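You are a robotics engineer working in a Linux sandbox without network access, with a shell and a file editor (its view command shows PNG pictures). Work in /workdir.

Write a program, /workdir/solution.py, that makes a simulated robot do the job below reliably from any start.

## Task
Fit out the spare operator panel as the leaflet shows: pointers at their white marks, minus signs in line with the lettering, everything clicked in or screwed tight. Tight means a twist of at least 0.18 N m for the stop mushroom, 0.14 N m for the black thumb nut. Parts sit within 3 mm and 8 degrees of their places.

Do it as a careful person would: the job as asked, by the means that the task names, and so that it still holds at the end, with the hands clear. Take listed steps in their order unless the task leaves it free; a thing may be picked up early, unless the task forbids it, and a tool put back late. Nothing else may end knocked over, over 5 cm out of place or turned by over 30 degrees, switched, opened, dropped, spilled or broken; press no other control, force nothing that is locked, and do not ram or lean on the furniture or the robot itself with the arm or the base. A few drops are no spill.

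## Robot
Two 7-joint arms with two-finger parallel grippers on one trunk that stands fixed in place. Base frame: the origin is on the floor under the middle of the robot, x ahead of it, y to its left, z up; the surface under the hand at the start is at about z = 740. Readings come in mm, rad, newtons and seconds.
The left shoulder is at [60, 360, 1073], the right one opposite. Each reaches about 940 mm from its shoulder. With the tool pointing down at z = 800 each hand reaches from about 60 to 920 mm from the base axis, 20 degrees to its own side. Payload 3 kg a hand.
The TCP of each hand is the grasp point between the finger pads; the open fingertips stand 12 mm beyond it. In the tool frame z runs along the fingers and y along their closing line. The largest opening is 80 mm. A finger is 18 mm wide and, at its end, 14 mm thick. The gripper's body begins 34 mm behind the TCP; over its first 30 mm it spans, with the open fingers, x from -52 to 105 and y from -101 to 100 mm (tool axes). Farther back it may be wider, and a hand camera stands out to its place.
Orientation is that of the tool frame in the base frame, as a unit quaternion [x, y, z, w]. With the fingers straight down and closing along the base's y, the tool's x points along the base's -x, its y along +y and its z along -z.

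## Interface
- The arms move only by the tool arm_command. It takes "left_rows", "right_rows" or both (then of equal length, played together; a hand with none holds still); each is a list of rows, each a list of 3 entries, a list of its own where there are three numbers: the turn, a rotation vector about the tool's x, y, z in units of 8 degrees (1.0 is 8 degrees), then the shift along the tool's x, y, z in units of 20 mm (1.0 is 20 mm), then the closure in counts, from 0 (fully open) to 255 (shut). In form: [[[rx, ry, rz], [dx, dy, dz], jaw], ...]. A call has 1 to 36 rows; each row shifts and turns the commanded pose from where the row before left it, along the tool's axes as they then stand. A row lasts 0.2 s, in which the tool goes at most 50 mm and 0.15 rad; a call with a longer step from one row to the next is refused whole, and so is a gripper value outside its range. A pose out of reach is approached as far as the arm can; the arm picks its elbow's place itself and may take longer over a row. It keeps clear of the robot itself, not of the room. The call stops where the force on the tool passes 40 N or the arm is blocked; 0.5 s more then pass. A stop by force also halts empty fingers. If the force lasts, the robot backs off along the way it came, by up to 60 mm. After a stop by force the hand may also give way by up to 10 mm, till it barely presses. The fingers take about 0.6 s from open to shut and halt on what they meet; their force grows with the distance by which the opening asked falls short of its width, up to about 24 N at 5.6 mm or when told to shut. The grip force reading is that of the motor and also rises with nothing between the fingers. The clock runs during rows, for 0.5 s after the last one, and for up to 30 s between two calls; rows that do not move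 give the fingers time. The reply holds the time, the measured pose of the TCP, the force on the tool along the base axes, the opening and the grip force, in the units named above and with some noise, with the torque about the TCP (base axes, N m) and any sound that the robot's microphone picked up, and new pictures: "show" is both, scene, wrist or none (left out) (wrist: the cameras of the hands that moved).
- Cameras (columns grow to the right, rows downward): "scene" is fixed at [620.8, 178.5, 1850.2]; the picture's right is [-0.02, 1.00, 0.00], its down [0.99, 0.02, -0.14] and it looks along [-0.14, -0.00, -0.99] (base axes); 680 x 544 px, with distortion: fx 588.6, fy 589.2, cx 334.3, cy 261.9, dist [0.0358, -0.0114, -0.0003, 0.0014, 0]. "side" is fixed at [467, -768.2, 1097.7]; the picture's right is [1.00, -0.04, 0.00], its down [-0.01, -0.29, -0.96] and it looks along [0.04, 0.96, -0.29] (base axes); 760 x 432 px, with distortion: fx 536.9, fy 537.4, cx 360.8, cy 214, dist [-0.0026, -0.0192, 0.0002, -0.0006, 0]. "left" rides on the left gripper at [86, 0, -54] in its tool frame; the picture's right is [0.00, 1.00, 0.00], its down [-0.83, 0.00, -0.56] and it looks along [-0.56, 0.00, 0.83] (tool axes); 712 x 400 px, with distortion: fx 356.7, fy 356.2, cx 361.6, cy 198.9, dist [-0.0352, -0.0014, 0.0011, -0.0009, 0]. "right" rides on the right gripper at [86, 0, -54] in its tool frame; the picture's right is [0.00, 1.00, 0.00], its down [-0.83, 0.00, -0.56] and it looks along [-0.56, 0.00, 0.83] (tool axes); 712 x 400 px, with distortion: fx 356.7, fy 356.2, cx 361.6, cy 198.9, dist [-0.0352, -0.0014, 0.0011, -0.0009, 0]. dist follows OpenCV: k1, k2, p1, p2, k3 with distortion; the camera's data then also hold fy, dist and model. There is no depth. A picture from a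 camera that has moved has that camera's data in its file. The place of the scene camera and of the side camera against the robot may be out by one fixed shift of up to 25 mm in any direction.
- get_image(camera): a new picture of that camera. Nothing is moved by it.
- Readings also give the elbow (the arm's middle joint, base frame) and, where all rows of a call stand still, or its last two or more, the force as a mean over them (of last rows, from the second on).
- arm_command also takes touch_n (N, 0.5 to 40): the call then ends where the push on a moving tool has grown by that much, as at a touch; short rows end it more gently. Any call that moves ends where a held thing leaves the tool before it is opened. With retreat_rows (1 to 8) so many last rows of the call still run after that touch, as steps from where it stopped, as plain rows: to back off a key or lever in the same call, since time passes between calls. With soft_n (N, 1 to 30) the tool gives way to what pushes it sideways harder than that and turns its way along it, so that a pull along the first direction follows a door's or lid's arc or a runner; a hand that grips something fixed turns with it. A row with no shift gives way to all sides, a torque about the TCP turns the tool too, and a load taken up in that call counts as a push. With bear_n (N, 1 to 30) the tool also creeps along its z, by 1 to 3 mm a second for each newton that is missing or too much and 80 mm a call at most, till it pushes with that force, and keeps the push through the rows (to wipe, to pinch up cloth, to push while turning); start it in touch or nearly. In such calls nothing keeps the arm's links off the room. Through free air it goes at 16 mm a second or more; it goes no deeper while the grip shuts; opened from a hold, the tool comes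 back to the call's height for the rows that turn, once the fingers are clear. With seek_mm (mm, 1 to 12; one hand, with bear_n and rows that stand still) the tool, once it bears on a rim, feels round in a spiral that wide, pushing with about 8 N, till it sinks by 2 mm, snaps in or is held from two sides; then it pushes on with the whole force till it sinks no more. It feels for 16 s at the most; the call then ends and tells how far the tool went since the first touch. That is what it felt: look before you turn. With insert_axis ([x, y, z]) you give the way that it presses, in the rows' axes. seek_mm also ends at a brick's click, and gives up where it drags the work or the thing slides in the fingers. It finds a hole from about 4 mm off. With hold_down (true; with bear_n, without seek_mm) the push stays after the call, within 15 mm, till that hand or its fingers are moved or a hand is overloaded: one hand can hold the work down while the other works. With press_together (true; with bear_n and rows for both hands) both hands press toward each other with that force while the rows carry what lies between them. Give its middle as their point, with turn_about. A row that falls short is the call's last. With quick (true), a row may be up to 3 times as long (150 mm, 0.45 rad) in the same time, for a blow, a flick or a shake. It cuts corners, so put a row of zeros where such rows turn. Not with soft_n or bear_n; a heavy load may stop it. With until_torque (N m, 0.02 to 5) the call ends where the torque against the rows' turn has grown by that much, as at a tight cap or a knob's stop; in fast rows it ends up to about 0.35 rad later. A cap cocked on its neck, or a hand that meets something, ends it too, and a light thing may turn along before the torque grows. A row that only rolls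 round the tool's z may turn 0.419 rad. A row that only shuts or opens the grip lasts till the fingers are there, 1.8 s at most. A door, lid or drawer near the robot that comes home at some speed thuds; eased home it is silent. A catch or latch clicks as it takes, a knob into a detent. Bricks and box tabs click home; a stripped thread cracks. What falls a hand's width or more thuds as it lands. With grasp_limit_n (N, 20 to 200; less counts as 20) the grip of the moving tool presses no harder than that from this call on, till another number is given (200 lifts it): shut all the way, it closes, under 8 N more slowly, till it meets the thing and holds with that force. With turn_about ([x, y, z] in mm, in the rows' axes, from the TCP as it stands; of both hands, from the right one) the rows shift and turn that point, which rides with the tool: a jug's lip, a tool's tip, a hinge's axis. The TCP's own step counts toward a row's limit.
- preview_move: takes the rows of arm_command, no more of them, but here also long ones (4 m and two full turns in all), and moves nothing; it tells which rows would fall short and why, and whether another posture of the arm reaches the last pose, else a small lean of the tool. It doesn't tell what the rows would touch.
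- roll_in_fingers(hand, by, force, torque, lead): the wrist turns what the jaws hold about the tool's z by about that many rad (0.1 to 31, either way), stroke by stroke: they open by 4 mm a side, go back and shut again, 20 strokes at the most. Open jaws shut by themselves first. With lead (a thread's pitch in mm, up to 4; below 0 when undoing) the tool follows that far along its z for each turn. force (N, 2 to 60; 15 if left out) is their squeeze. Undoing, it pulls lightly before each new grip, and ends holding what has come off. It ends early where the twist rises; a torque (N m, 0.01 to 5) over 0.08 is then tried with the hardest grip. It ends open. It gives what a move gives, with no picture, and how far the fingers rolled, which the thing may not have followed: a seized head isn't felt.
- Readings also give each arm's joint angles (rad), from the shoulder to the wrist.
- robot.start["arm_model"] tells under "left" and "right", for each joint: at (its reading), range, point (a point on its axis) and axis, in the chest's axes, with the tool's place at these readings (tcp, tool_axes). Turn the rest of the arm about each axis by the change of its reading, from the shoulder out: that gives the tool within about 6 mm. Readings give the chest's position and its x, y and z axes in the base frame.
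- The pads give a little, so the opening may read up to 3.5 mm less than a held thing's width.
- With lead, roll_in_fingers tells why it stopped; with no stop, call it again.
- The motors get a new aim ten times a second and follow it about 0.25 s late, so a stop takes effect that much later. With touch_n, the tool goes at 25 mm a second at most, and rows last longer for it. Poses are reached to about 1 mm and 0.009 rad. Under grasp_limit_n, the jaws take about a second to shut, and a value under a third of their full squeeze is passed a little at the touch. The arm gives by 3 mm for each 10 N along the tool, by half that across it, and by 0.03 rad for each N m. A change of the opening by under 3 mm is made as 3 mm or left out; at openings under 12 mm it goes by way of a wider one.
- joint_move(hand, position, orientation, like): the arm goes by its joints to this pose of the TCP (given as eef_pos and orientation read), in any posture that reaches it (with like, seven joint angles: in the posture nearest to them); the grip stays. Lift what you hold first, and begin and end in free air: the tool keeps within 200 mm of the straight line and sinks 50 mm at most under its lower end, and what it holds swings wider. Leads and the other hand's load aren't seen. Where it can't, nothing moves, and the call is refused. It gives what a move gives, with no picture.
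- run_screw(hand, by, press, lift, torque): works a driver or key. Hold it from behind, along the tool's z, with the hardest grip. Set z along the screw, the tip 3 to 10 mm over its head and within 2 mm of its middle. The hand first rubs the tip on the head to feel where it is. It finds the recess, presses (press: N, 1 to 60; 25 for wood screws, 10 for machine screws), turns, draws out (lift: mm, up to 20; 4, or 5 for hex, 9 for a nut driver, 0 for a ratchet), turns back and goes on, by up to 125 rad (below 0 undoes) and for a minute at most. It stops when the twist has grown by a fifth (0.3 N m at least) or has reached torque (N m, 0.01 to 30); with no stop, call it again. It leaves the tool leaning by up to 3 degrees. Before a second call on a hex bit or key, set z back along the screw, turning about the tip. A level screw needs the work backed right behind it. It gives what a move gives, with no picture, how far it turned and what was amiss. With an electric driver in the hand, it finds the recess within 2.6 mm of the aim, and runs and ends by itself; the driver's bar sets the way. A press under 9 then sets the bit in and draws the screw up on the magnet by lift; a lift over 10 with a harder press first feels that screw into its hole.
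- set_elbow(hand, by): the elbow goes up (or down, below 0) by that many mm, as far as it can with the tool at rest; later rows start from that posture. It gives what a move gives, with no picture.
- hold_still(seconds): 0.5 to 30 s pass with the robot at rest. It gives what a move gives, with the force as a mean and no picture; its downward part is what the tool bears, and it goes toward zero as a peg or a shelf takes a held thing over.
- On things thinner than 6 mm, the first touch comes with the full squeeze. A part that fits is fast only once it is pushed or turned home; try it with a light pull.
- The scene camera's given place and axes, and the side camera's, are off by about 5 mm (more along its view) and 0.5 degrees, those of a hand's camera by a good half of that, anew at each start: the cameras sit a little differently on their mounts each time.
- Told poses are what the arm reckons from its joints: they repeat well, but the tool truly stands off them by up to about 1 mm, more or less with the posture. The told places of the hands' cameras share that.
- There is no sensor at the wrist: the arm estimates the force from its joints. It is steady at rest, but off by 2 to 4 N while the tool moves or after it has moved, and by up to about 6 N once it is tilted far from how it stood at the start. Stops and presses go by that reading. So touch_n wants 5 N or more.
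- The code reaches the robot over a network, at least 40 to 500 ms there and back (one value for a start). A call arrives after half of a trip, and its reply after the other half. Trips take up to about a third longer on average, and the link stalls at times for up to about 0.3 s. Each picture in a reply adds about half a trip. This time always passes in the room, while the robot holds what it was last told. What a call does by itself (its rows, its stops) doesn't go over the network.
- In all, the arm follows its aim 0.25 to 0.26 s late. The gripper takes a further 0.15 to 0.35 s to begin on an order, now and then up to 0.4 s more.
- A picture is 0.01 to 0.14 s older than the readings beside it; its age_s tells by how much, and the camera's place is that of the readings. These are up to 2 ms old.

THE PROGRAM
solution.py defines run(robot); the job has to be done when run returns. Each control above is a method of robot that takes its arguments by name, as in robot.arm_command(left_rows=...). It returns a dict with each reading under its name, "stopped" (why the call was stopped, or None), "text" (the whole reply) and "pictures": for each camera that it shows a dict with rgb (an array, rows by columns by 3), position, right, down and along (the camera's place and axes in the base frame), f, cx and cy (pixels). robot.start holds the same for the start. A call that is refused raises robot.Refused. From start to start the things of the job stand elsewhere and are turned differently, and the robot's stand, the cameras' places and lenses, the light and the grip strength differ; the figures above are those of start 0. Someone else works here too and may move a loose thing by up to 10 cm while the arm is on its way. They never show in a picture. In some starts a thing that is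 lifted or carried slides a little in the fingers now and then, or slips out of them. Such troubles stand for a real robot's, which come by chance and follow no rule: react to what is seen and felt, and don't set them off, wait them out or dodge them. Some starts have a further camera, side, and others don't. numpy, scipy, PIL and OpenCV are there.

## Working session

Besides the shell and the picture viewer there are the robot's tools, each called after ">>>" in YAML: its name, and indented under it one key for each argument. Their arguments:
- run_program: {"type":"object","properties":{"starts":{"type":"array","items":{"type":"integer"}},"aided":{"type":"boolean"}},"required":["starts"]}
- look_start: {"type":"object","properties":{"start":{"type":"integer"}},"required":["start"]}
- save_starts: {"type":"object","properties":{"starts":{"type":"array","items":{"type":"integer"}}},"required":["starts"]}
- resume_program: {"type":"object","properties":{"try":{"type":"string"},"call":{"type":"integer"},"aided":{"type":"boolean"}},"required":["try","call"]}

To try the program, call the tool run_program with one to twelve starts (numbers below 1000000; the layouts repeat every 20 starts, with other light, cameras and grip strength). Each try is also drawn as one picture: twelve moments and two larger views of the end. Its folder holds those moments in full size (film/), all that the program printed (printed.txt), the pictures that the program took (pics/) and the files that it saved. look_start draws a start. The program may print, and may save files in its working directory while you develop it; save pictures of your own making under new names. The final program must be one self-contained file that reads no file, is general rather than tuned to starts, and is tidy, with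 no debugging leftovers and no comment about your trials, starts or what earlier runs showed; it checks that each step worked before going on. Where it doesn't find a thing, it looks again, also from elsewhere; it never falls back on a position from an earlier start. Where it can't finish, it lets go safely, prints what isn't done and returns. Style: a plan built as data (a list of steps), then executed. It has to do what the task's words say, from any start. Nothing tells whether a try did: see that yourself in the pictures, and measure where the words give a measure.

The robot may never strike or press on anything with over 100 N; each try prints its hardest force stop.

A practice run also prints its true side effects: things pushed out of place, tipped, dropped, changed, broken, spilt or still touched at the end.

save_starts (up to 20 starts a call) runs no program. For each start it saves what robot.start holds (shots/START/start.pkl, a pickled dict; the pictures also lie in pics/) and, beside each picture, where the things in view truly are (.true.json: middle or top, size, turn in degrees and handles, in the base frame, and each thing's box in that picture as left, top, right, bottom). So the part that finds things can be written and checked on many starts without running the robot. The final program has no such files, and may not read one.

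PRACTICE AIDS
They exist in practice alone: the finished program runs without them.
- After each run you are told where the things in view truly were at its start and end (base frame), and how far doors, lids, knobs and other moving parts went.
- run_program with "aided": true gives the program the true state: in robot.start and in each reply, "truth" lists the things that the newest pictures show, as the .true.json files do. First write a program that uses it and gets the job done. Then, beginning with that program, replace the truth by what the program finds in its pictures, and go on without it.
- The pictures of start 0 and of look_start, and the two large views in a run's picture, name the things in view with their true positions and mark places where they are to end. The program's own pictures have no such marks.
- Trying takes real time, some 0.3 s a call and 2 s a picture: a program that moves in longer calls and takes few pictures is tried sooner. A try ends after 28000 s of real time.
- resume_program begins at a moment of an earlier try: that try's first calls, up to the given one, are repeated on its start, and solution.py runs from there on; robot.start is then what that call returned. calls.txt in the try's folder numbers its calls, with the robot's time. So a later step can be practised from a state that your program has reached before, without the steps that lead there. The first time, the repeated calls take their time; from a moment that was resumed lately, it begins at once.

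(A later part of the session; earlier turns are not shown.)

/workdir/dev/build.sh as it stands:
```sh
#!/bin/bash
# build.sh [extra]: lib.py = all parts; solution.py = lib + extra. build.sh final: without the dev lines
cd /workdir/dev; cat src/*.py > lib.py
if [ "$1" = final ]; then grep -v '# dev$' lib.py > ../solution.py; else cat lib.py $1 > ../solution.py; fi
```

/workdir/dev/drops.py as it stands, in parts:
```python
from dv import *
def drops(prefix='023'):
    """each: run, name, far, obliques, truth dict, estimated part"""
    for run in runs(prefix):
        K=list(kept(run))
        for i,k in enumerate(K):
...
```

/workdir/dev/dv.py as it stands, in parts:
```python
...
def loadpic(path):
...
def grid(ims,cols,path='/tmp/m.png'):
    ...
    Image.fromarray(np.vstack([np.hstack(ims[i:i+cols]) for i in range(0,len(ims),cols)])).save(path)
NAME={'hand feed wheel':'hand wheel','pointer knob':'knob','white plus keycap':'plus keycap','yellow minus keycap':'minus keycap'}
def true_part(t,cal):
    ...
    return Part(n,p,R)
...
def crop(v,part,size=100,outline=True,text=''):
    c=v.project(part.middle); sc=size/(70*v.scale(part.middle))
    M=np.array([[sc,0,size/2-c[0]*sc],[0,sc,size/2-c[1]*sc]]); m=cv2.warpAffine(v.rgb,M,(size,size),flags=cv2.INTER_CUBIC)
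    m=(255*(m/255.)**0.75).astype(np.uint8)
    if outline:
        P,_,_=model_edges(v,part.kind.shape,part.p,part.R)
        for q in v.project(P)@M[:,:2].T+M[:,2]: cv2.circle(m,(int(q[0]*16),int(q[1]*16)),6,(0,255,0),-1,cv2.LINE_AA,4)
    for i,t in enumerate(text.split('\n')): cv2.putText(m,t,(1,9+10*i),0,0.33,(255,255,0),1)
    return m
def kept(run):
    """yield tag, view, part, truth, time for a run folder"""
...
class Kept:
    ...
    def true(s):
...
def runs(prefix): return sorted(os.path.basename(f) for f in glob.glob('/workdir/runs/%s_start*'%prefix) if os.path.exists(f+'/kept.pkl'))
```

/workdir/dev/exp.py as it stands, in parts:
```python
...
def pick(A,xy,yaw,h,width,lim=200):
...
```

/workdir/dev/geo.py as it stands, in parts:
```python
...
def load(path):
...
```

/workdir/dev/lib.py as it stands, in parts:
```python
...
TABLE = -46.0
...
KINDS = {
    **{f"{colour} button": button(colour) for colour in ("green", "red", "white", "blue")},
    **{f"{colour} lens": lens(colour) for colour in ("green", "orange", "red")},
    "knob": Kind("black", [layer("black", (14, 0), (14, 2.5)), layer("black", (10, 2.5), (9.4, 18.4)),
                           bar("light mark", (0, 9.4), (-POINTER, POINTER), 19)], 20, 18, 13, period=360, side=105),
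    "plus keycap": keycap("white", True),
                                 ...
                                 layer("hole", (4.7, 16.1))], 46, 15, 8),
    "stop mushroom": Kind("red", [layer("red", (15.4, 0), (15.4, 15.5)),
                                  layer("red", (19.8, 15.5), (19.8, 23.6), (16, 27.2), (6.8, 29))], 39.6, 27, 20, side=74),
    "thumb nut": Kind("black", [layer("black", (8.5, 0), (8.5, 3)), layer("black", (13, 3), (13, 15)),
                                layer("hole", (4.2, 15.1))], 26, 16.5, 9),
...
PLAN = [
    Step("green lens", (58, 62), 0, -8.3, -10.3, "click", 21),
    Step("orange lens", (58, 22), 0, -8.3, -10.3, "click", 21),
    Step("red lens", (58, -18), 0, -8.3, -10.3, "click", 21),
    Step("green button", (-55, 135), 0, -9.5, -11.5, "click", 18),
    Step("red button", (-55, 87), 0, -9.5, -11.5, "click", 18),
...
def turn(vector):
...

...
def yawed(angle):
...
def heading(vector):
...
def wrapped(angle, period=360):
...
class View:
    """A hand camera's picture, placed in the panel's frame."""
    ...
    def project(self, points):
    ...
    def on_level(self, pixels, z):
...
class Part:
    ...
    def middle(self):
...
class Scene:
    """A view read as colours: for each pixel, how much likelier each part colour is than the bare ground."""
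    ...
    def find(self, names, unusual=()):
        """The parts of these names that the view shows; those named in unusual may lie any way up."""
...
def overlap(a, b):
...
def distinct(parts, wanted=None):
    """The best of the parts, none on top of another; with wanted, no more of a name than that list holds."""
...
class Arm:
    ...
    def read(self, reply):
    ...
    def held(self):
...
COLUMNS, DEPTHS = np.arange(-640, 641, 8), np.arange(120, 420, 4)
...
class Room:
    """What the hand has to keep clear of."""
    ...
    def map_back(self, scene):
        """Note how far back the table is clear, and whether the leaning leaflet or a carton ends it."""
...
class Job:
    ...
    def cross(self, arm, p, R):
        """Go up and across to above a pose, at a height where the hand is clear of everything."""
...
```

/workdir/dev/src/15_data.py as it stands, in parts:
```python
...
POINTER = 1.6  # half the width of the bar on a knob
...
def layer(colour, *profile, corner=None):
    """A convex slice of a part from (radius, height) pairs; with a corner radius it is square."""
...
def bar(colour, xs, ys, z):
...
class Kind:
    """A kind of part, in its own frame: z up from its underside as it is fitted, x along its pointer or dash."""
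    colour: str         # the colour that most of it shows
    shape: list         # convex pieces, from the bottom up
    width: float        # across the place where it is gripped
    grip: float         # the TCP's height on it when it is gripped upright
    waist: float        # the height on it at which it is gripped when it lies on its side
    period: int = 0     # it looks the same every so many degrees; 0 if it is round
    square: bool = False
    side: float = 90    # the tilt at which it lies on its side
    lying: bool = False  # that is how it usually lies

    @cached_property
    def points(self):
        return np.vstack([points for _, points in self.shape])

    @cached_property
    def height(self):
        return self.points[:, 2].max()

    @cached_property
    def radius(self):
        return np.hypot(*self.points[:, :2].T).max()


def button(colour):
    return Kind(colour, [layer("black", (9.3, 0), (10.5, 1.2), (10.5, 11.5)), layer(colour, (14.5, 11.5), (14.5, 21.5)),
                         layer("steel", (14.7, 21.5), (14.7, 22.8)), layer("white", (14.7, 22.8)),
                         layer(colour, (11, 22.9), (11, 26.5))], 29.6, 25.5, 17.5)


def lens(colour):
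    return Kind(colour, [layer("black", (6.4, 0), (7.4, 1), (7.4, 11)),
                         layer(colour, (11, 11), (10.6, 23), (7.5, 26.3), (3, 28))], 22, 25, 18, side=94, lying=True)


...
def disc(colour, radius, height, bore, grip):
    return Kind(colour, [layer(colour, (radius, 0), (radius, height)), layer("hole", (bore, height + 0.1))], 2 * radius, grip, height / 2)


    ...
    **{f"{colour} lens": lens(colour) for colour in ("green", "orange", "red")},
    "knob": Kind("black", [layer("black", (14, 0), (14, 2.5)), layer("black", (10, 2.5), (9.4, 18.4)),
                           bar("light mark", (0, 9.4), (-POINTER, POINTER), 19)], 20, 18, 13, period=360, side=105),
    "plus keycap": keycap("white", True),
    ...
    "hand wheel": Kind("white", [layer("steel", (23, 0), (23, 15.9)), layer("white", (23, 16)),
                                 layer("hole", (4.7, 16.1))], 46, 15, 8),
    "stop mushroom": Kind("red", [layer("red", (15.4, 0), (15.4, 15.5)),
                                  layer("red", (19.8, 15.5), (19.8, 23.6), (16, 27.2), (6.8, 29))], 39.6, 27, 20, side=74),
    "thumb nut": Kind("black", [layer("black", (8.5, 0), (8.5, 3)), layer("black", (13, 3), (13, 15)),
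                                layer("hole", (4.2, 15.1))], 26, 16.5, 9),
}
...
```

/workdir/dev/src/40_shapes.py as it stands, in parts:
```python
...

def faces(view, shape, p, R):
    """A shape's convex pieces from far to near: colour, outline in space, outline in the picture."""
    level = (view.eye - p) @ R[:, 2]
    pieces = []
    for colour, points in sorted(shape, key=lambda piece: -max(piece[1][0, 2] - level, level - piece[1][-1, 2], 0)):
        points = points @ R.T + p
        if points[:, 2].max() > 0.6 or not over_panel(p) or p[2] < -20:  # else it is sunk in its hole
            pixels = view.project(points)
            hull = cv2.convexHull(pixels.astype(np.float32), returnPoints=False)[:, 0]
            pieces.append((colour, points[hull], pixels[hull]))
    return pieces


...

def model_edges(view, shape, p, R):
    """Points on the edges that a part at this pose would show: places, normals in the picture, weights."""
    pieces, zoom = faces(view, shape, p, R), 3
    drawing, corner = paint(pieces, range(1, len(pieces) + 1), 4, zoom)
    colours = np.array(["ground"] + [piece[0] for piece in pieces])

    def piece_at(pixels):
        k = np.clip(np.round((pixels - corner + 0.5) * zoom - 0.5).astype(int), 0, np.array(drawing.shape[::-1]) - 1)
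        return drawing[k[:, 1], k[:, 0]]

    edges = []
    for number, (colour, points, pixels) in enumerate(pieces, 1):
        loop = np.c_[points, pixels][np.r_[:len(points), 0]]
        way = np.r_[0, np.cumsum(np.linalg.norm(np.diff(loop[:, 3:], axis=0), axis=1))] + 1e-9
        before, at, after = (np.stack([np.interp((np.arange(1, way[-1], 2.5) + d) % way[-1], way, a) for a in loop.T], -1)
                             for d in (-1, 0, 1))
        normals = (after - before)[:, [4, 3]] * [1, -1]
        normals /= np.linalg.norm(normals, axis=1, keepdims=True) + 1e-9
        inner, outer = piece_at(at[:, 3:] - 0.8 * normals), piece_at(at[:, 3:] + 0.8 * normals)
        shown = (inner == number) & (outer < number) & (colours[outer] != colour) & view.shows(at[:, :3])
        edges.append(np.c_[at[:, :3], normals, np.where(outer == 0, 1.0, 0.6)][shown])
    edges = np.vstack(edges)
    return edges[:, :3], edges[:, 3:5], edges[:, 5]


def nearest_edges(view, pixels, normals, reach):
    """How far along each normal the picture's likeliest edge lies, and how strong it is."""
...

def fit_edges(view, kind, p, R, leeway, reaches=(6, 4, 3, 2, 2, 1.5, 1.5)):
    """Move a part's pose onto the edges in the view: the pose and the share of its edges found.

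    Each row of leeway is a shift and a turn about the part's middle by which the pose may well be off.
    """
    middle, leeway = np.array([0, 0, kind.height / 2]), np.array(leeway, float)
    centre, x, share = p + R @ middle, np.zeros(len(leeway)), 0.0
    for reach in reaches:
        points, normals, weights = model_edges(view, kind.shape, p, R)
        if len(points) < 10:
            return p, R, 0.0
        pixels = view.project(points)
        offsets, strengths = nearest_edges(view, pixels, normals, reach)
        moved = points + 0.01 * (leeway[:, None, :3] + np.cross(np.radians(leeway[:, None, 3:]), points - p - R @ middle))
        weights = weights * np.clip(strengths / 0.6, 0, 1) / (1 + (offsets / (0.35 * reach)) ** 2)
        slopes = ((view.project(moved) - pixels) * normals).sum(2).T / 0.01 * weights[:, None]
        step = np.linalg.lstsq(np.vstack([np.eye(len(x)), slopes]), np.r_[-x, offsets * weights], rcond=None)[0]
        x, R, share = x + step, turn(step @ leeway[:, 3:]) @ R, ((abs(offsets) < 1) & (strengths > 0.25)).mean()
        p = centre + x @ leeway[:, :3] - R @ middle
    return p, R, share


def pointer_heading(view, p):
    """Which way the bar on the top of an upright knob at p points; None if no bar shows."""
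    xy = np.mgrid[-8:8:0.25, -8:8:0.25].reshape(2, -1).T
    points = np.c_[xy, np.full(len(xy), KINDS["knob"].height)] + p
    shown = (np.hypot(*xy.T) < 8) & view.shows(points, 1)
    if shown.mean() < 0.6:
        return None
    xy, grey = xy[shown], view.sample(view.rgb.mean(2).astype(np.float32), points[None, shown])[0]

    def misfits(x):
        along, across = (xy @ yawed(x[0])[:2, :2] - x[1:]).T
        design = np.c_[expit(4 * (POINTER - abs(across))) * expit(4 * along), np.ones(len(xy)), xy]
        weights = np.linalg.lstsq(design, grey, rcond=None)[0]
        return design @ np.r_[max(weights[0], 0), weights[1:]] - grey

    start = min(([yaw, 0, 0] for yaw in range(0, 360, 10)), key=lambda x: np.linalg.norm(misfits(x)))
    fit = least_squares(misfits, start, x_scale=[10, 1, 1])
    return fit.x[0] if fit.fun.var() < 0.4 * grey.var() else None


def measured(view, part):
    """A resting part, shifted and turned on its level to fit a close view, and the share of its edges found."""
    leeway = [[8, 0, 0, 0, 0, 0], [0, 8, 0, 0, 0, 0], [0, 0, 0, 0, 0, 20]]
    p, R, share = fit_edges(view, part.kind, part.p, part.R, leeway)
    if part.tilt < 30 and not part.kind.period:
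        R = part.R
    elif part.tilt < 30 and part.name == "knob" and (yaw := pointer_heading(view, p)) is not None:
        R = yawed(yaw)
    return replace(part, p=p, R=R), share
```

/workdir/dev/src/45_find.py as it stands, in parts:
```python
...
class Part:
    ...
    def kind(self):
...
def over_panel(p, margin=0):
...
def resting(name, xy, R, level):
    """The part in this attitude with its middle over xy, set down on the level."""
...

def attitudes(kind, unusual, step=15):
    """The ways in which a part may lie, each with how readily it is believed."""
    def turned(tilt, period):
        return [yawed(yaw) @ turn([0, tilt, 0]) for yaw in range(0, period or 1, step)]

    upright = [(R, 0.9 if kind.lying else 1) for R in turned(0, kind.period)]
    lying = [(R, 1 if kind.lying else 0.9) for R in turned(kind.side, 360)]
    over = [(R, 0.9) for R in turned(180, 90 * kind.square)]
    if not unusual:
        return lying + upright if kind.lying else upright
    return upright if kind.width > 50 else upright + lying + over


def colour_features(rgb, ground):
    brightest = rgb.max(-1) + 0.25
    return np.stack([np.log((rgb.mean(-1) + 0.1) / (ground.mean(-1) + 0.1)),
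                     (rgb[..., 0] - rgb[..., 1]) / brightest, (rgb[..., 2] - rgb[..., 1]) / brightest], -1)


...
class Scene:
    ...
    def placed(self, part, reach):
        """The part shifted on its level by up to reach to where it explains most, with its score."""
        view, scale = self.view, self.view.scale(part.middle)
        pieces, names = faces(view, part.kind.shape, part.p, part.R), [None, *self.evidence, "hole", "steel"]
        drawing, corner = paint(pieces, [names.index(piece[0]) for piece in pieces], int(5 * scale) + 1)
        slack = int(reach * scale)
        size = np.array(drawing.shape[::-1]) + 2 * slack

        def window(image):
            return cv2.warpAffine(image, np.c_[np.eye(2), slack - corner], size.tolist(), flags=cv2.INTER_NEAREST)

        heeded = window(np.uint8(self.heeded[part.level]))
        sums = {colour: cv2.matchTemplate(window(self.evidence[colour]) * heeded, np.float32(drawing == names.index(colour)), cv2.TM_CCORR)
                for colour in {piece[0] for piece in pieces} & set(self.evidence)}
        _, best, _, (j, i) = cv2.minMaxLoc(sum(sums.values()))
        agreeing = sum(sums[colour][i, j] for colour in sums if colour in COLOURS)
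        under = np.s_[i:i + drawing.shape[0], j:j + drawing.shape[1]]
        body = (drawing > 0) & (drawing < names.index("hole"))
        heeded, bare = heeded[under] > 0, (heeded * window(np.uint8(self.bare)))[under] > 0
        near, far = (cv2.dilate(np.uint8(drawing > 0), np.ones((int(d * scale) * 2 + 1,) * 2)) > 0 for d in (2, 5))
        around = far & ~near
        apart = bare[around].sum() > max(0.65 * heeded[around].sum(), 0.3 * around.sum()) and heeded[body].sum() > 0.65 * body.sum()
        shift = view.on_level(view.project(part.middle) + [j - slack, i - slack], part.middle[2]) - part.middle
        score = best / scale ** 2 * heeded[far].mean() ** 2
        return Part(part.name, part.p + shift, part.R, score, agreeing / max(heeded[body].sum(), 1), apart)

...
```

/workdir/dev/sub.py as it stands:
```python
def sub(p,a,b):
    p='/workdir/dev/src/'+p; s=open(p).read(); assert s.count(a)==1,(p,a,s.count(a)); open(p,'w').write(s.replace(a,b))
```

View /tmp/m.png

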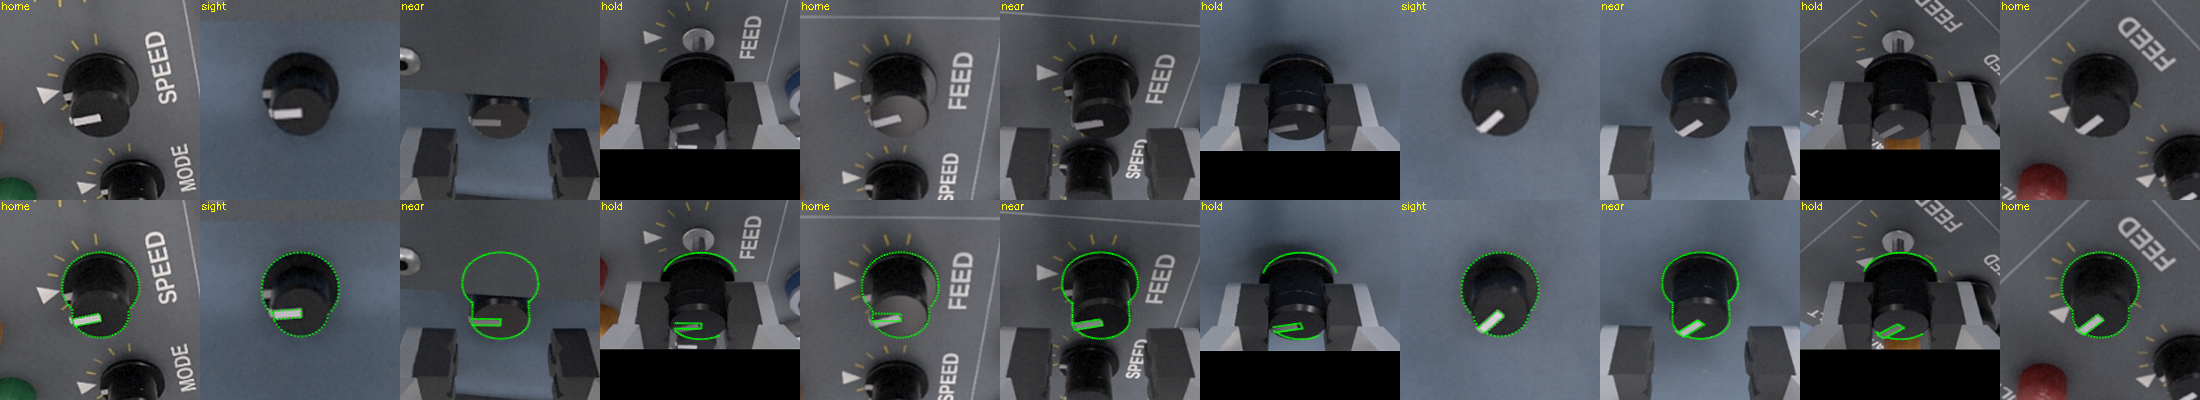

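```bash
cd /workdir/runs; sed -n 88,135p 024_start109/log.txt | grep -v reposed| cut -c1-150 | tail -32; cd /workdir/dev; export OMP_NUM_THREADS=1; cat > a.py <<'E'
from dv import *
K=[k for k in kept('024_start109') if k.part.name=='orange lens']
print([(k.tag,k.t,k.f[-12:]) for k in K])
n=int(K[5].f.split('/')[-1][:3]); fs=sorted(glob.glob('/workdir/runs/024_start109/pics/*.png')); i=fs.index(K[5].f+'.png')
grid([np.array(Image.open(f).convert('RGB')) for f in (fs[i],fs[i+1],K[6].f+'.png',fs[i+2])],2)
E
python a.py
```

```text
   survey right -200 430 orange lens
   survey right 130 500 orange lens
   survey left 0 60 orange lens
   survey left 110 40 orange lens
   survey left -90 200 orange lens
   survey left 120 260 orange lens
   survey left -200 430 orange lens
   survey left 130 500 orange lens
   survey left 100 250 orange lens
  move left [ -3.5 143.3  14. ] cost 1.2 yaw 0 pitch -0 w 22 doubt 0.0 -> [ 58.   22.  -10.3] pitch 0
   sight [ -3.6 144.1  14. ] tilt 0 match 0.98 n 18 
  move left [ -3.6 144.1  14. ] cost 1.0 yaw 0 pitch -0 w 22 doubt 0.0 -> [ 58.   22.  -10.3] pitch 0
   agree [-0.   0.2  0. ] turn 0.0 share 0.85 match 0.98 
   grip [ 0.8 -0.3  0.4] w 20.4 of 22.0 [-0.3 -0.2  1.8] 35.3
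   hold [-0.   1.2 -0.6] [0. 0. 0.] share 0.42 w 20.4 
   in [ 0.5 -0.2  1.9] [ 1.2 -0.8  2.6] underside -8.4 short 0.0
    heard: snap
   push [ 0.3 -0.   0.9] [-4.5  3.4 19.4] True
   agree [ 0.6 -0.7  0. ] turn 0.0 share 0.82 match 0.94 
STEP red lens (58, -18) attempt 0 t 646.0
  move left [-160.5  217.3  -34.8] cost 10.4 yaw -15 pitch -5 w 22 doubt 0.0 -> [-40.1 315.1 -33.9] pitch 5
   sight [-161.1  218.7  -34.8] tilt 94 match 0.92 n 17 
  move left [-161.1  218.7  -34.8] cost 10.2 yaw -12 pitch -5 w 22 doubt 0.0 -> [-39.6 315.7 -33.9] pitch 5
   agree [0.1 0.1 0. ] turn -0.3 share 0.96 match 0.95 
   grip [ 0.6 -0.4 -0.2] w 20.4 of 22.0 [-1.2 -1.3  2.4] 35.2
   hold [1.1 1.2 0.2] [0. 0. 0.] share 0.70 w 20.4 
   down [-0.3  1.3 -0.2] [ 1.2 -1.4  2.6] short 0.0
  move left [-50.  325.  -34.8] cost 6.3 yaw -222 pitch -40 w 22 doubt 0.0 -> [ -3. 143.   0.] pitch 54
   sight [-49.6 323.4 -34.8] tilt 94 match 0.90 n 17 
  move left [-49.6 323.4 -34.8] cost 6.1 yaw -221 pitch -40 w 22 doubt 0.0 -> [ -3. 143.   0.] pitch 54
   agree [-0.6  0.5  0. ] turn 0.8 share 0.84 match 0.89 
   grip [ 0.   0.1 -0.2] w 20.6 of 22.0 [ 1.1 -0.7  4.5] 35.0
[('sight', 233.8, 'ics/158_left'), ('near', 246.5, 'ics/166_left'), ('hold', 266.7, 'ics/179_left'), ('sight', 283.7, 'ics/190_left'), ('near', 296.6, 'ics/198_left'), ('hold', 317.9, 'ics/210_left'), ('sight', 617.0, 'ics/367_left'), ('near', 623.5, 'ics/371_left'), ('hold', 634.0, 'ics/377_left'), ('home', 646.0, 'ics/387_left'), ('home', 1833.3, 'cs/973_right')]
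```

View /tmp/m.png

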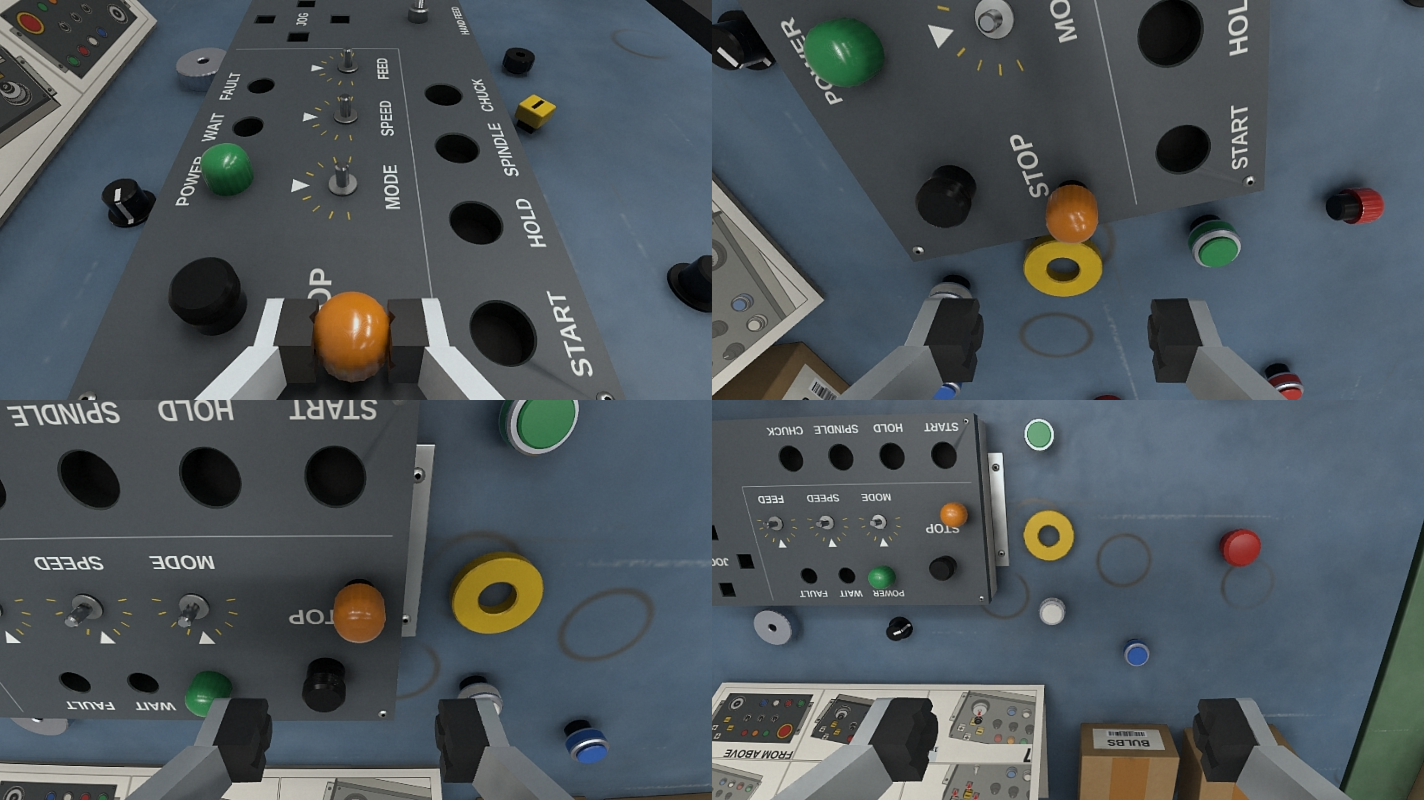

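```bash
cd /workdir/dev; export OMP_NUM_THREADS=1; cat > a.py <<'E'
from drops import *
from collections import Counter
D=list(drops()); C=Counter(); ims=[]; seen=Counter()
for run,name,k,ob,t in D:
    key=(name.split()[-1], None if t is None else int(round(t['tilt']/5)*5)); C[key+(len(ob),)]+=1
    if ob and key[0] in ('button','keycap','knob','nut','mushroom') and key[1]!=0 and seen[key]<(3 if key[1] is None else 1 if key[0]!='button' else 2):
        seen[key]+=1
        ims+=[crop(o.view,o.part,130,False,'%s %s'%key) for o in ob[:2]]
print(sorted(C.items(),key=str))
grid(ims,12)
E
python a.py
```

```text
[(('button', 0, 3), 4), (('button', 180, 0), 7), (('button', 180, 3), 4), (('button', 70, 0), 1), (('button', 70, 3), 4), (('button', 90, 3), 1), (('button', None, 3), 1), (('collar', 0, 3), 4), (('collar', 5, 3), 1), (('keycap', 0, 0), 1), (('keycap', 0, 3), 4), (('keycap', 180, 3), 7), (('keycap', 90, 3), 5), (('keycap', None, 3), 3), (('knob', 0, 3), 14), (('knob', 105, 3), 2), (('knob', 180, 3), 1), (('knob', None, 3), 1), (('lens', 0, 3), 1), (('lens', 170, 3), 1), (('lens', 90, 3), 5), (('lens', 95, 3), 9), (('mushroom', None, 3), 6), (('nut', None, 0), 1), (('nut', None, 3), 4), (('ring', 0, 3), 6), (('wheel', 0, 3), 5), (('wheel', 180, 3), 1)]
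```

View /tmp/m.png

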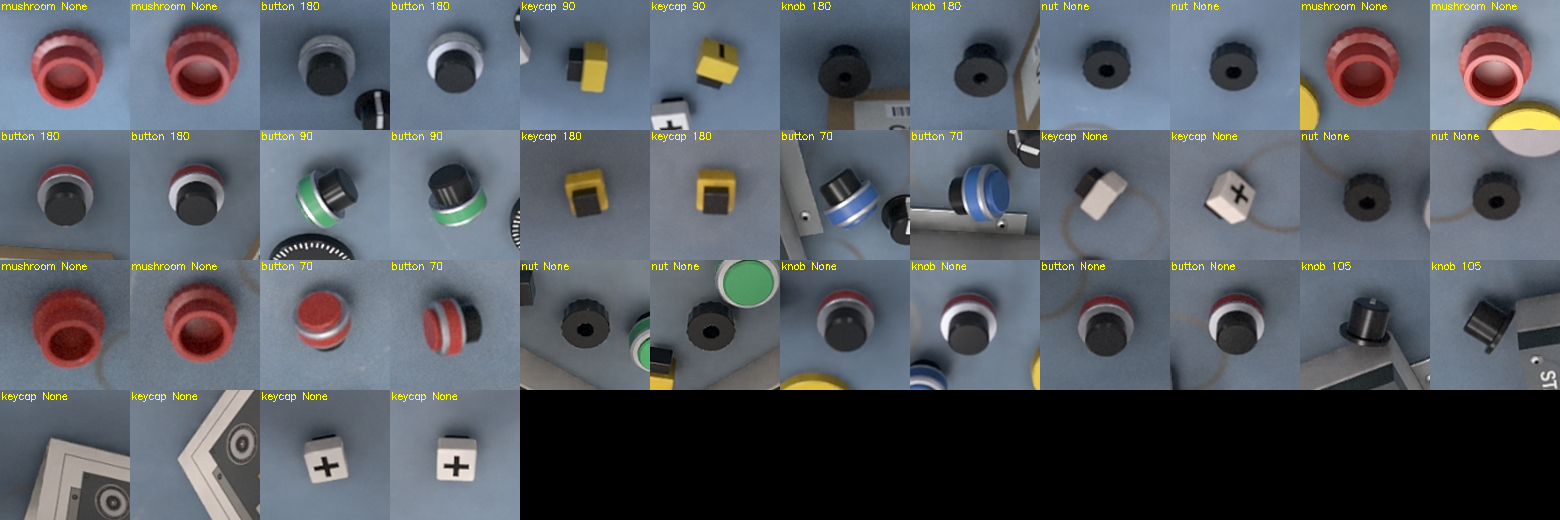

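```bash
cd /workdir/dev; export OMP_NUM_THREADS=1 OPENBLAS_NUM_THREADS=1; cat >> dv.py <<'E'
def surveys(prefix):
    """run, survey views, true parts"""
    for run in runs(prefix):
        K=list(kept(run)); C={}
        for k in K: C.setdefault('left' if 'left' in k.f else 'right',k.c)
        fs=sorted(glob.glob('/workdir/runs/%s/pics/*.png'%run),key=lambda f:int(os.path.basename(f).split('_')[0])); fs=[f[:-4] for f in fs]
        i=fs.index(K[0].f); fs=fs[i-8:i]
        s=int(run.split('start')[1])
        truth=[true_part(t,C['left']) for t in json.load(open('/workdir/shots/%d/pics/000_scene.true.json'%(s%20)))['things']]
        yield run,[View(loadpic(f),80,C[f.split('_')[-1]]) for f in fs],truth
E
cat > a.py <<'E'
from dv import *
names=[s.name for s in PLAN]; ims=[]
for run,V,T in surveys('024'):
    room=Room(); S=[Scene(v) for v in V]; A=[]
    for s in S:
        f=s.find(dict.fromkeys(names)); A+=[(p,s.view) for p in f]; room.loose=distinct(f+room.loose,names)
    for s in S: room.map_back(s)
    fr=lambda p: room.front[int(np.clip(round((p.middle[1]-COLUMNS[0])/8),0,len(COLUMNS)-1))]-p.middle[0]
    real=lambda p: any(np.hypot(*(t.middle-p.middle)[:2])<12 for t in T) or any(o.name in('stop mushroom','thumb nut','plus keycap') and overlap(o,p) and fr(o)>15 for o in room.loose)
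    print(run,'min front of true %.0f'%min(fr(t) for t in T),[(p.name,p.middle[:2].round().tolist(),'%.0f'%fr(p),'%.2f'%p.match,p in room.loose) for p,v in A if not real(p)])
    ims+=[crop(v,p,130,True,p.name) for p,v in A if not real(p)]
grid(ims,12)
E
python a.py
```

```text
024_start100 min front of true 66 [('thumb nut', [87.0, -224.0], '177', '0.87', False)]
024_start102 min front of true 48 []
024_start103 min front of true 85 []
024_start104 min front of true 74 [('knob', [129.0, -195.0], '103', '0.78', False), ('thumb nut', [360.0, 244.0], '-36', '0.63', False), ('minus keycap', [143.0, -12.0], '73', '0.77', False)]
024_start106 min front of true 67 []
024_start108 min front of true 63 [('thumb nut', [326.0, 243.0], '70', '0.57', False), ('knob', [383.0, 241.0], '13', '0.53', False)]
024_start109 min front of true 51 []
024_start112 min front of true 70 []
024_start113 min front of true 63 []
024_start116 min front of true 59 [('thumb nut', [327.0, 245.0], '69', '0.49', False)]
024_start117 min front of true 51 []
024_start118 min front of true 65 []
```

View /tmp/m.png

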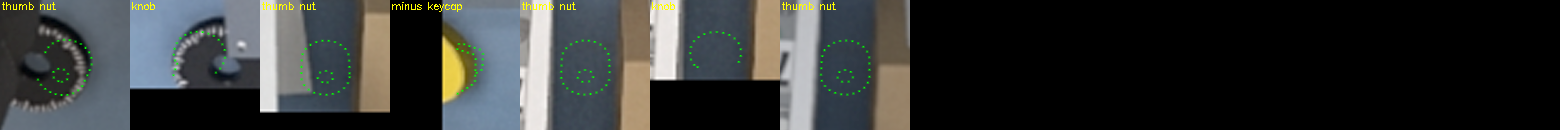

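```bash
cd /workdir/dev; export OMP_NUM_THREADS=1 OPENBLAS_NUM_THREADS=1; cp -r src /tmp/src_024; python - <<'E'
from sub import sub
sub('15_data.py','''    side: float = 90    # the tilt at which it lies on its side
    lying: bool = False  # that is how it usually lies
''','''    tilts: tuple = (0, 90, 180)  # at which it can rest, the usual one first

    @cached_property
    def side(self):
        """The tilt at which it lies on its side."""
        return min(self.tilts, key=lambda tilt: abs(tilt - 90))
''')
sub('15_data.py','''    return Kind(colour, [layer("black", (9.3, 0), (10.5, 1.2), (10.5, 11.5)), layer(colour, (14.5, 11.5), (14.5, 21.5)),
                         layer("steel", (14.7, 21.5), (14.7, 22.8)), layer("white", (14.7, 22.8)),
                         layer(colour, (11, 22.9), (11, 26.5))], 29.6, 25.5, 17.5)''',
'''    return Kind(colour, [layer("black", (9.3, 0), (10.5, 1.2), (10.5, 11.5)), layer("steel", (14.7, 11.5), (14.7, 13.5)),
                         layer(colour, (14.5, 13.5), (14.5, 21.5)), layer("steel", (14.7, 21.5), (14.7, 22.8)),
                         layer("white", (14.7, 22.8)), layer(colour, (11, 22.9), (11, 26.5))],
                29.6, 25.5, 17.5, tilts=(0, 69, 90, 180))''')
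sub('15_data.py',"side=94, lying=True)","tilts=(94, 0, 180))")
sub('15_data.py',"2 * radius, grip, height / 2)","2 * radius, grip, height / 2,\n                tilts=(0,))")
sub('15_data.py','''Kind("black", [layer("black", (14, 0), (14, 2.5)), layer("black", (10, 2.5), (9.4, 18.4)),
                           bar("light mark", (0, 9.4), (-POINTER, POINTER), 19)], 20, 18, 13, period=360, side=105),''',
'''Kind("black", [layer("hole", (3, -0.05)), layer("black", (14, 0), (14, 2.5)), layer("black", (10, 2.5), (9.4, 18.4)),
                           bar("light mark", (0, 9.4), (-POINTER, POINTER), 19)], 20, 18, 13, period=360, tilts=(0, 105, 180)),''')
sub('15_data.py',"46, 15, 8),","46, 15, 8, tilts=(0, 90)),")
sub('15_data.py','''Kind("red", [layer("red", (15.4, 0), (15.4, 15.5)),
                                  layer("red", (19.8, 15.5), (19.8, 23.6), (16, 27.2), (6.8, 29))], 39.6, 27, 20, side=74),''',
'''Kind("red", [layer("hole", (12, -0.05)), layer("red", (15.4, 0), (15.4, 15.5)),
                                  layer("red", (19.8, 15.5), (19.8, 23.6), (16, 27.2), (6.8, 29))],
                          39.6, 27, 20, tilts=(0, 74, 180)),''')
sub('15_data.py','''[layer("black", (8.5, 0), (8.5, 3)), layer("black", (13, 3), (13, 15)),
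''','''[layer("hole", (4.2, -0.05)), layer("black", (8.5, 0), (8.5, 3)), layer("black", (13, 3), (13, 15)),
''')
sub('40_shapes.py','''        edges.append(np.c_''','''        shown &= (at[:, 2] > -1) | ~over_panel(view.on_level(at[:, 3:], 0)) if len(at) else True
        edges.append(np.c_''')
s=open('src/40_shapes.py').read()
i=s.index('def fit_edges'); j=s.index('def pointer_heading')
s=s[:i]+'''def fit_edges(views, part, leeway, reaches=(6, 4, 3, 2, 2, 1.5, 1.5)):
    """Move a part onto the edges in the views: the part as moved and the share of its edges found.

    Each row of leeway is a shift and a turn about the part's middle by which it may well be off.
    """
    leeway = np.array(leeway, float)
    centre, x = part.middle, np.zeros(len(leeway))
    for reach in reaches:
        slopes, misfits, found = [np.eye(len(x))], [-x], []
        for view in views:
            points, normals, weights = model_edges(view, part)
            if len(points) < 10:
                continue
            pixels = view.project(points)
            offsets, strengths = nearest_edges(view, pixels, normals, reach)
            moved = points + 0.01 * (leeway[:, None, :3] + np.cross(np.radians(leeway[:, None, 3:]), points - part.middle))
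            weights = weights * np.clip(strengths / 0.6, 0, 1) / (1 + (offsets / (0.35 * reach)) ** 2)
            slopes.append(((view.project(moved) - pixels) * normals).sum(2).T / 0.01 * weights[:, None])
            misfits.append(offsets * weights)
            found.extend((abs(offsets) < 1) & (strengths > 0.25))
        if not found:
            return part, 0.0
        step = np.linalg.lstsq(np.vstack(slopes), np.concatenate(misfits), rcond=None)[0]
        x, R = x + step, turn(step @ leeway[:, 3:]) @ part.R
        part = replace(part, p=centre + x @ leeway[:, :3] - R[:, 2] * part.kind.height / 2, R=R)
    return part, np.mean(found)


'''+s[j:]
i=s.index('def measured')
s=s[:i]+'''def measured(views, part):
    """A resting part, shifted and turned on its level to fit close views, and the share of its edges found."""
    seen, share = fit_edges(views, part, [[8, 0, 0, 0, 0, 0], [0, 8, 0, 0, 0, 0], [0, 0, 0, 0, 0, 20]])
    if part.tilt < 30 and not part.kind.period:
        seen.R = part.R
    elif part.tilt < 30 and part.name == "knob" and (yaw := pointer_heading(views[0], seen.p)) is not None:
        seen.R = yawed(yaw)
    return seen, share

'''
s=s.replace('''def faces(view, shape, p, R):
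    """A shape's convex pieces from far to near: colour, outline in space, outline in the picture."""
''','''def faces(view, part):
    """A part's convex pieces from far to near: colour, outline in space, outline in the picture."""
    p, R, shape = part.p, part.R, part.kind.shape
''').replace('''def model_edges(view, shape, p, R):
    """Points on the edges that a part at this pose would show: places, normals in the picture, weights."""
    pieces, zoom = faces(view, shape, p, R), 3''','''def model_edges(view, part):
    """Points on the edges that a part would show: places, normals in the picture, weights."""
    pieces, zoom = faces(view, part), 3''')
open('src/40_shapes.py','w').write(s)
sub('45_find.py',"faces(view, part.kind.shape, part.p, part.R)","faces(view, part)")
s=open('src/45_find.py').read()
i=s.index('def attitudes'); j=s.index('def colour_features')
s=s[:i]+'''def attitudes(kind, tilt, step=15):
    """The ways in which a part may be turned when it rests at this tilt."""
    period = {0: kind.period, 180: 90 * kind.square}.get(tilt, 360)
    rolls = (0, 90) if kind.period == 180 and period == 360 else (0,)
    return [yawed(yaw) @ turn([0, tilt, 0]) @ yawed(roll) for yaw in range(0, period or 1, step) for roll in rolls]


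'''+s[j:]
open('src/45_find.py','w').write(s)
E
sed -i 's/model_edges(v,part.kind.shape,part.p,part.R)/model_edges(v,part)/' dv.py
./build.sh; cat > t_att.py <<'E'
from drops import *
import multiprocessing as mp
def together(scenes, part):
    shifts=[s.placed(part,12) for s in scenes]; w=[max(p.score,1) for p in shifts]
    part=replace(part,p=np.average([p.p for p in shifts],0,w))
    return replace(part,score=sum(s.placed(part,1).score for s in scenes))
def one(i):
    run,name,k,ob,t=D[i]
    if not ob: return None
    part=ob[0].part; V=[o.view for o in ob]; S=[Scene(v) for v in V]; out=[]; t0=time.time()
    for tilt in part.kind.tilts:
        best=max((together(S,resting(name,part.middle[:2],R,part.level)) for R in attitudes(part.kind,tilt)),key=lambda p:p.score)
        seen,share=measured(V,best); P=[s.placed(seen,1) for s in S]
        out.append((tilt,seen,share,np.mean([p.score for p in P]),np.mean([p.match for p in P])))
    return i,out,time.time()-t0
D=list(drops(sys.argv[1]))
with mp.Pool(2) as pool: R=[r for r in pool.map(one,range(len(D))) if r]
pickle.dump([(D[i][0],D[i][1],D[i][4],out,dt,i) for i,out,dt in R],open('/tmp/att.pkl','wb'))
E
time python t_att.py 023; cat > a.py <<'E'
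from drops import *
R=pickle.load(open('/tmp/att.pkl','rb'))
for run,name,t,out,dt,i in sorted(R,key=lambda r:r[1].split()[-1]):
    if len(out)==1: continue
    tt=None if t is None else min([o[0] for o in out],key=lambda x:abs(x-t['tilt']))
    top=max(o[3] for o in out); f=lambda o:o[2]+o[3]/max(top,1)
    b=sorted(out,key=lambda o:-f(o))
    if b[0][0]!=tt or f(b[0])-f(b[1])<0.2: print(i,name,tt,'OK ' if b[0][0]==tt else 'BAD' if t else '?  ',' | '.join('%d s%.2f c%.2f m%.2f'%(o[0],o[2],o[3]/max(top,1),o[4]) for o in b),'%.0fs'%dt)
E
python a.py
```

```text
74 white button None ?   180 s0.89 c1.00 m0.77 | 90 s0.26 c0.57 m0.38 | 69 s0.28 c0.37 m0.24 | 0 s0.38 c0.24 m0.14 1s
34 plus keycap None ?   90 s0.40 c1.00 m0.62 | 180 s0.34 c0.38 m0.25 | 0 s0.28 c0.31 m0.35 0s
84 plus keycap None ?   90 s0.22 c1.00 m0.29 | 180 s0.38 c0.65 m0.71 | 0 s0.25 c0.60 m0.70 1s
85 plus keycap None ?   0 s0.81 c1.00 m0.67 | 90 s0.52 c0.67 m0.51 | 180 s0.33 c0.40 m0.31 1s
64 knob None ?   180 s0.29 c1.00 m0.72 | 105 s0.34 c0.94 m0.76 | 0 s0.23 c0.63 m0.61 1s
1 stop mushroom None ?   0 s0.34 c1.00 m0.92 | 180 s0.50 c0.75 m0.98 | 74 s0.24 c0.92 m0.91 0s
19 stop mushroom None ?   180 s0.59 c0.74 m0.99 | 0 s0.32 c1.00 m0.92 | 74 s0.38 c0.92 m0.91 0s
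38 stop mushroom None ?   74 s0.47 c0.92 m0.92 | 0 s0.36 c1.00 m0.93 | 180 s0.60 c0.74 m0.99 0s
55 stop mushroom None ?   74 s0.82 c1.00 m0.99 | 0 s0.26 c0.98 m0.89 | 180 s0.28 c0.63 m0.81 0s
71 stop mushroom None ?   180 s0.73 c0.75 m0.99 | 0 s0.37 c1.00 m0.93 | 74 s0.43 c0.92 m0.92 0s
88 stop mushroom None ?   0 s0.93 c1.00 m1.00 | 74 s0.33 c0.88 m0.95 | 180 s0.19 c0.62 m0.89 0s
16 thumb nut None ?   180 s0.52 c1.00 m0.78 | 0 s0.48 c0.99 m0.75 | 90 s0.28 c0.87 m0.77 0s
35 thumb nut None ?   180 s0.56 c1.00 m0.82 | 0 s0.41 c0.98 m0.79 | 90 s0.23 c0.86 m0.81 0s
51 thumb nut None ?   0 s0.51 c1.00 m0.90 | 180 s0.50 c0.99 m0.92 | 90 s0.32 c0.83 m0.86 0s
101 thumb nut None ?   180 s0.60 c1.00 m0.85 | 0 s0.53 c0.98 m0.82 | 90 s0.29 c0.83 m0.81 0s
57 hand wheel 90 BAD 0 s0.49 c1.00 m0.84 | 90 s0.12 c0.32 m0.46 0s
real	0m47.161s
user	1m23.869s
sys	0m1.034s
```

```bash
cd /workdir/dev; export OMP_NUM_THREADS=1; cat > a.py <<'E'
from drops import *
R=pickle.load(open('/tmp/att.pkl','rb')); D=list(drops()); ims=[]
def br(m): return (255*np.clip(m/160.,0,1)**0.6).astype(np.uint8)
for run,name,t,out,dt,i in R:
    if name=='thumb nut':
        o=D[i][3]; ims+=[br(crop(o[0].view,out[0][1],260,False,str(i))[50:210,50:210]),br(crop(o[1].view,out[0][1],260,False)[50:210,50:210]),br(crop(o[1].view,out[0][1],260,True)[50:210,50:210])]
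for run in ('024_start100','024_start108','024_start112'):
    for k in kept(run):
        if k.part.name=='thumb nut' and k.tag in('sight','near','hold','home') and len(ims)<24: ims.append(br(crop(k.view,k.part,260,False,k.tag)[50:210,50:210]))
for run,name,t,out,dt,i in R:
    if name=='stop mushroom' and i in (1,19,38):
        o=D[i][3]; ims+=[crop(o[j].view,out[2][1],180,True)[10:170,10:170] for j in range(3)]
grid(ims,12)
E
python a.py
```

```text
(no output)
```

View /tmp/m.png

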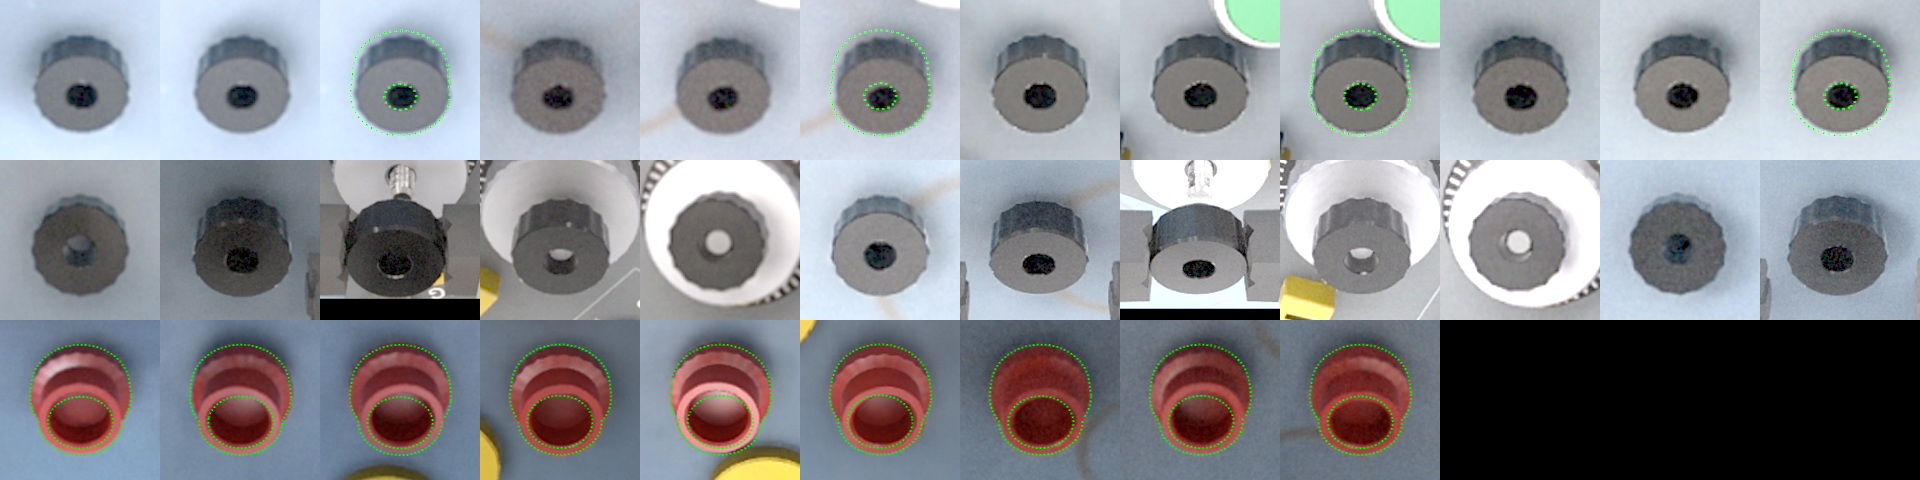

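```bash
cd /workdir/dev; export OMP_NUM_THREADS=1 OPENBLAS_NUM_THREADS=1; cat > a.py <<'E'
from drops import *
R=pickle.load(open('/tmp/att.pkl','rb')); D=list(drops())
def sets(name,pick):
    S=[([o.view for o in D[i][3]],out[pick[i]][1]) for run,n,t,out,dt,i in R if n==name]
    for run in runs('024')[:6]:
        K=[k for k in kept(run) if k.part.name==name and k.tag in('sight','near')]
        S.append(([k.view for k in K[-2:]],K[-1].part))
    return S
def search(name,S,make,x,steps):
    def f(x):
        KINDS[name]=replace(KINDS[name],shape=make(*x))
        return np.mean([fit_edges(V,resting(name,p.middle[:2],p.R,TABLE),[[8,0,0,0,0,0],[0,8,0,0,0,0],[0,0,0,0,0,20]],(3,2,1.5,1.5))[1] for V,p in S])
    b=f(x); print(name,'start %.3f'%b)
    for s in steps:
        for i in range(len(x)):
            for d in (s,-s):
                while True:
                    y=list(x); y[i]+=d; v=f(y)
                    if v<=b+0.002: break
                    x,b=y,v
    print(name,np.array(x),'%.3f'%b)
search('thumb nut',sets('thumb nut',{16:0,35:0,51:0,101:0}),lambda r,z0,z1,h:[layer("hole",(4.2,-.05)),layer("black",(8.5,0),(8.5,z0)),layer("black",(r,z0),(r,z1)),layer("hole",(h,z1+.1))],[13,3,15,4.2],(1,.5,.25))
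search('stop mushroom',sets('stop mushroom',{1:2,19:2,38:2,55:1,71:2,88:0}),lambda b,r0,z0,r1,z1,z2,r3,z3,r4,z4:[layer("hole",(b,-.05)),layer("red",(r0,0),(r0,z0)),layer("red",(r0,z0),(r1,z1),(r1,z2),(r3,z3),(r4,z4))],[12,15.4,14,19.8,16,23.6,16,27.2,6.8,29],(1,.5,.25))
E
time python a.py
```

```text
thumb nut start 0.470
thumb nut [12.25  4.25 15.    4.2 ] 0.887
stop mushroom start 0.768
stop mushroom [11.   15.4  13.   19.8  15.5  23.6  16.5  27.2   6.8  28.25] 0.851
real	0m16.368s
user	0m16.259s
sys	0m0.092s
```

```bash
cd /workdir/dev; export OMP_NUM_THREADS=1 OPENBLAS_NUM_THREADS=1; grep -h -A5 "STEP thumb" ../runs/024*/log.txt | grep grip | cut -d w -f2 | cut -c1-6 | tr '\n' ' '; python - <<'E'
from sub import sub
sub('15_data.py','''layer("hole", (12, -0.05)), layer("red", (15.4, 0), (15.4, 15.5)),
                                  layer("red", (19.8, 15.5), (19.8, 23.6), (16, 27.2), (6.8, 29))],''','''layer("hole", (11.2, -0.05)), layer("red", (15.4, 0), (15.4, 13)),
                                  layer("red", (15.4, 13), (19.8, 15.5), (19.8, 23.6), (16.5, 27.2), (6.8, 28.5))],''')
sub('15_data.py','''layer("black", (8.5, 0), (8.5, 3)), layer("black", (13, 3), (13, 15)),
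                                layer("hole", (4.2, 15.1))], 26, 16.5, 9),''','''layer("black", (8.5, 0), (8.5, 4.2)),
                                layer("black", (12.3, 4.2), (12.3, 15)), layer("hole", (4.2, 15.1))], 25.5, 16.5, 9.5),''')
E
./build.sh; cat > a.py <<'E'
from dv import *
out=[]
for run in runs('024')+runs('022'):
    for k in kept(run):
        if k.tag=='hold' and k.part.name=='knob' and k.part.tilt<5:
            v=k.view; held=k.part; lee=np.c_[np.array([3*held.R[:,2],1.5*v.tool_R[:,1]]),np.zeros((2,3))]
            seen,share=fit_edges([v],held,lee,(12,8,6,4,3,2,2,1.5))
            y=pointer_heading(v,seen.p)
            out.append('%s(%.0f)'%('None' if y is None else '%.1f'%wrapped(y-heading(held.R[:,0])),-np.degrees(np.arcsin(v.tool_R[2,0]))))
print(' '.join(out))
E
python a.py
```

```text
 24.9   25.1   25.1   24.8   24.8   24.8   24.6   24.5   25.2   24.8   25.0  0.8(0) -1.8(-0) 0.4(-20) -0.3(-0) 0.6(-0) 0.7(20) -3.0(0) -0.6(-0) 20.7(-0) 3.0(0) -0.4(-0) -0.9(-10) -0.2(-0) 0.2(-0) 0.9(-0) -0.4(-0) 1.1(0) 0.2(0) -1.6(-0) 0.9(-10) 0.2(-0) 1.9(0) 0.0(-0) -1.9(-10) -0.5(-0) -1.0(-10) -0.4(-0) 0.4(-0) 0.0(0) 0.2(-0) 0.9(-0) -0.9(0) 0.8(-0) 1.0(0) -1.8(-0) -4.1(0) -1.3(-1) 1.2(-0) -1.4(-0) 0.5(0) 0.3(-0) 0.9(0) 0.2(-0) -2.2(-0) -1.5(0) 0.7(-0) -0.4(0) -2.2(0) 0.1(0) -0.7(-0) 3.0(0) 0.7(0) 0.0(0) -1.6(0) None(9) 0.8(0) -1.2(-10) -0.8(0)
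```

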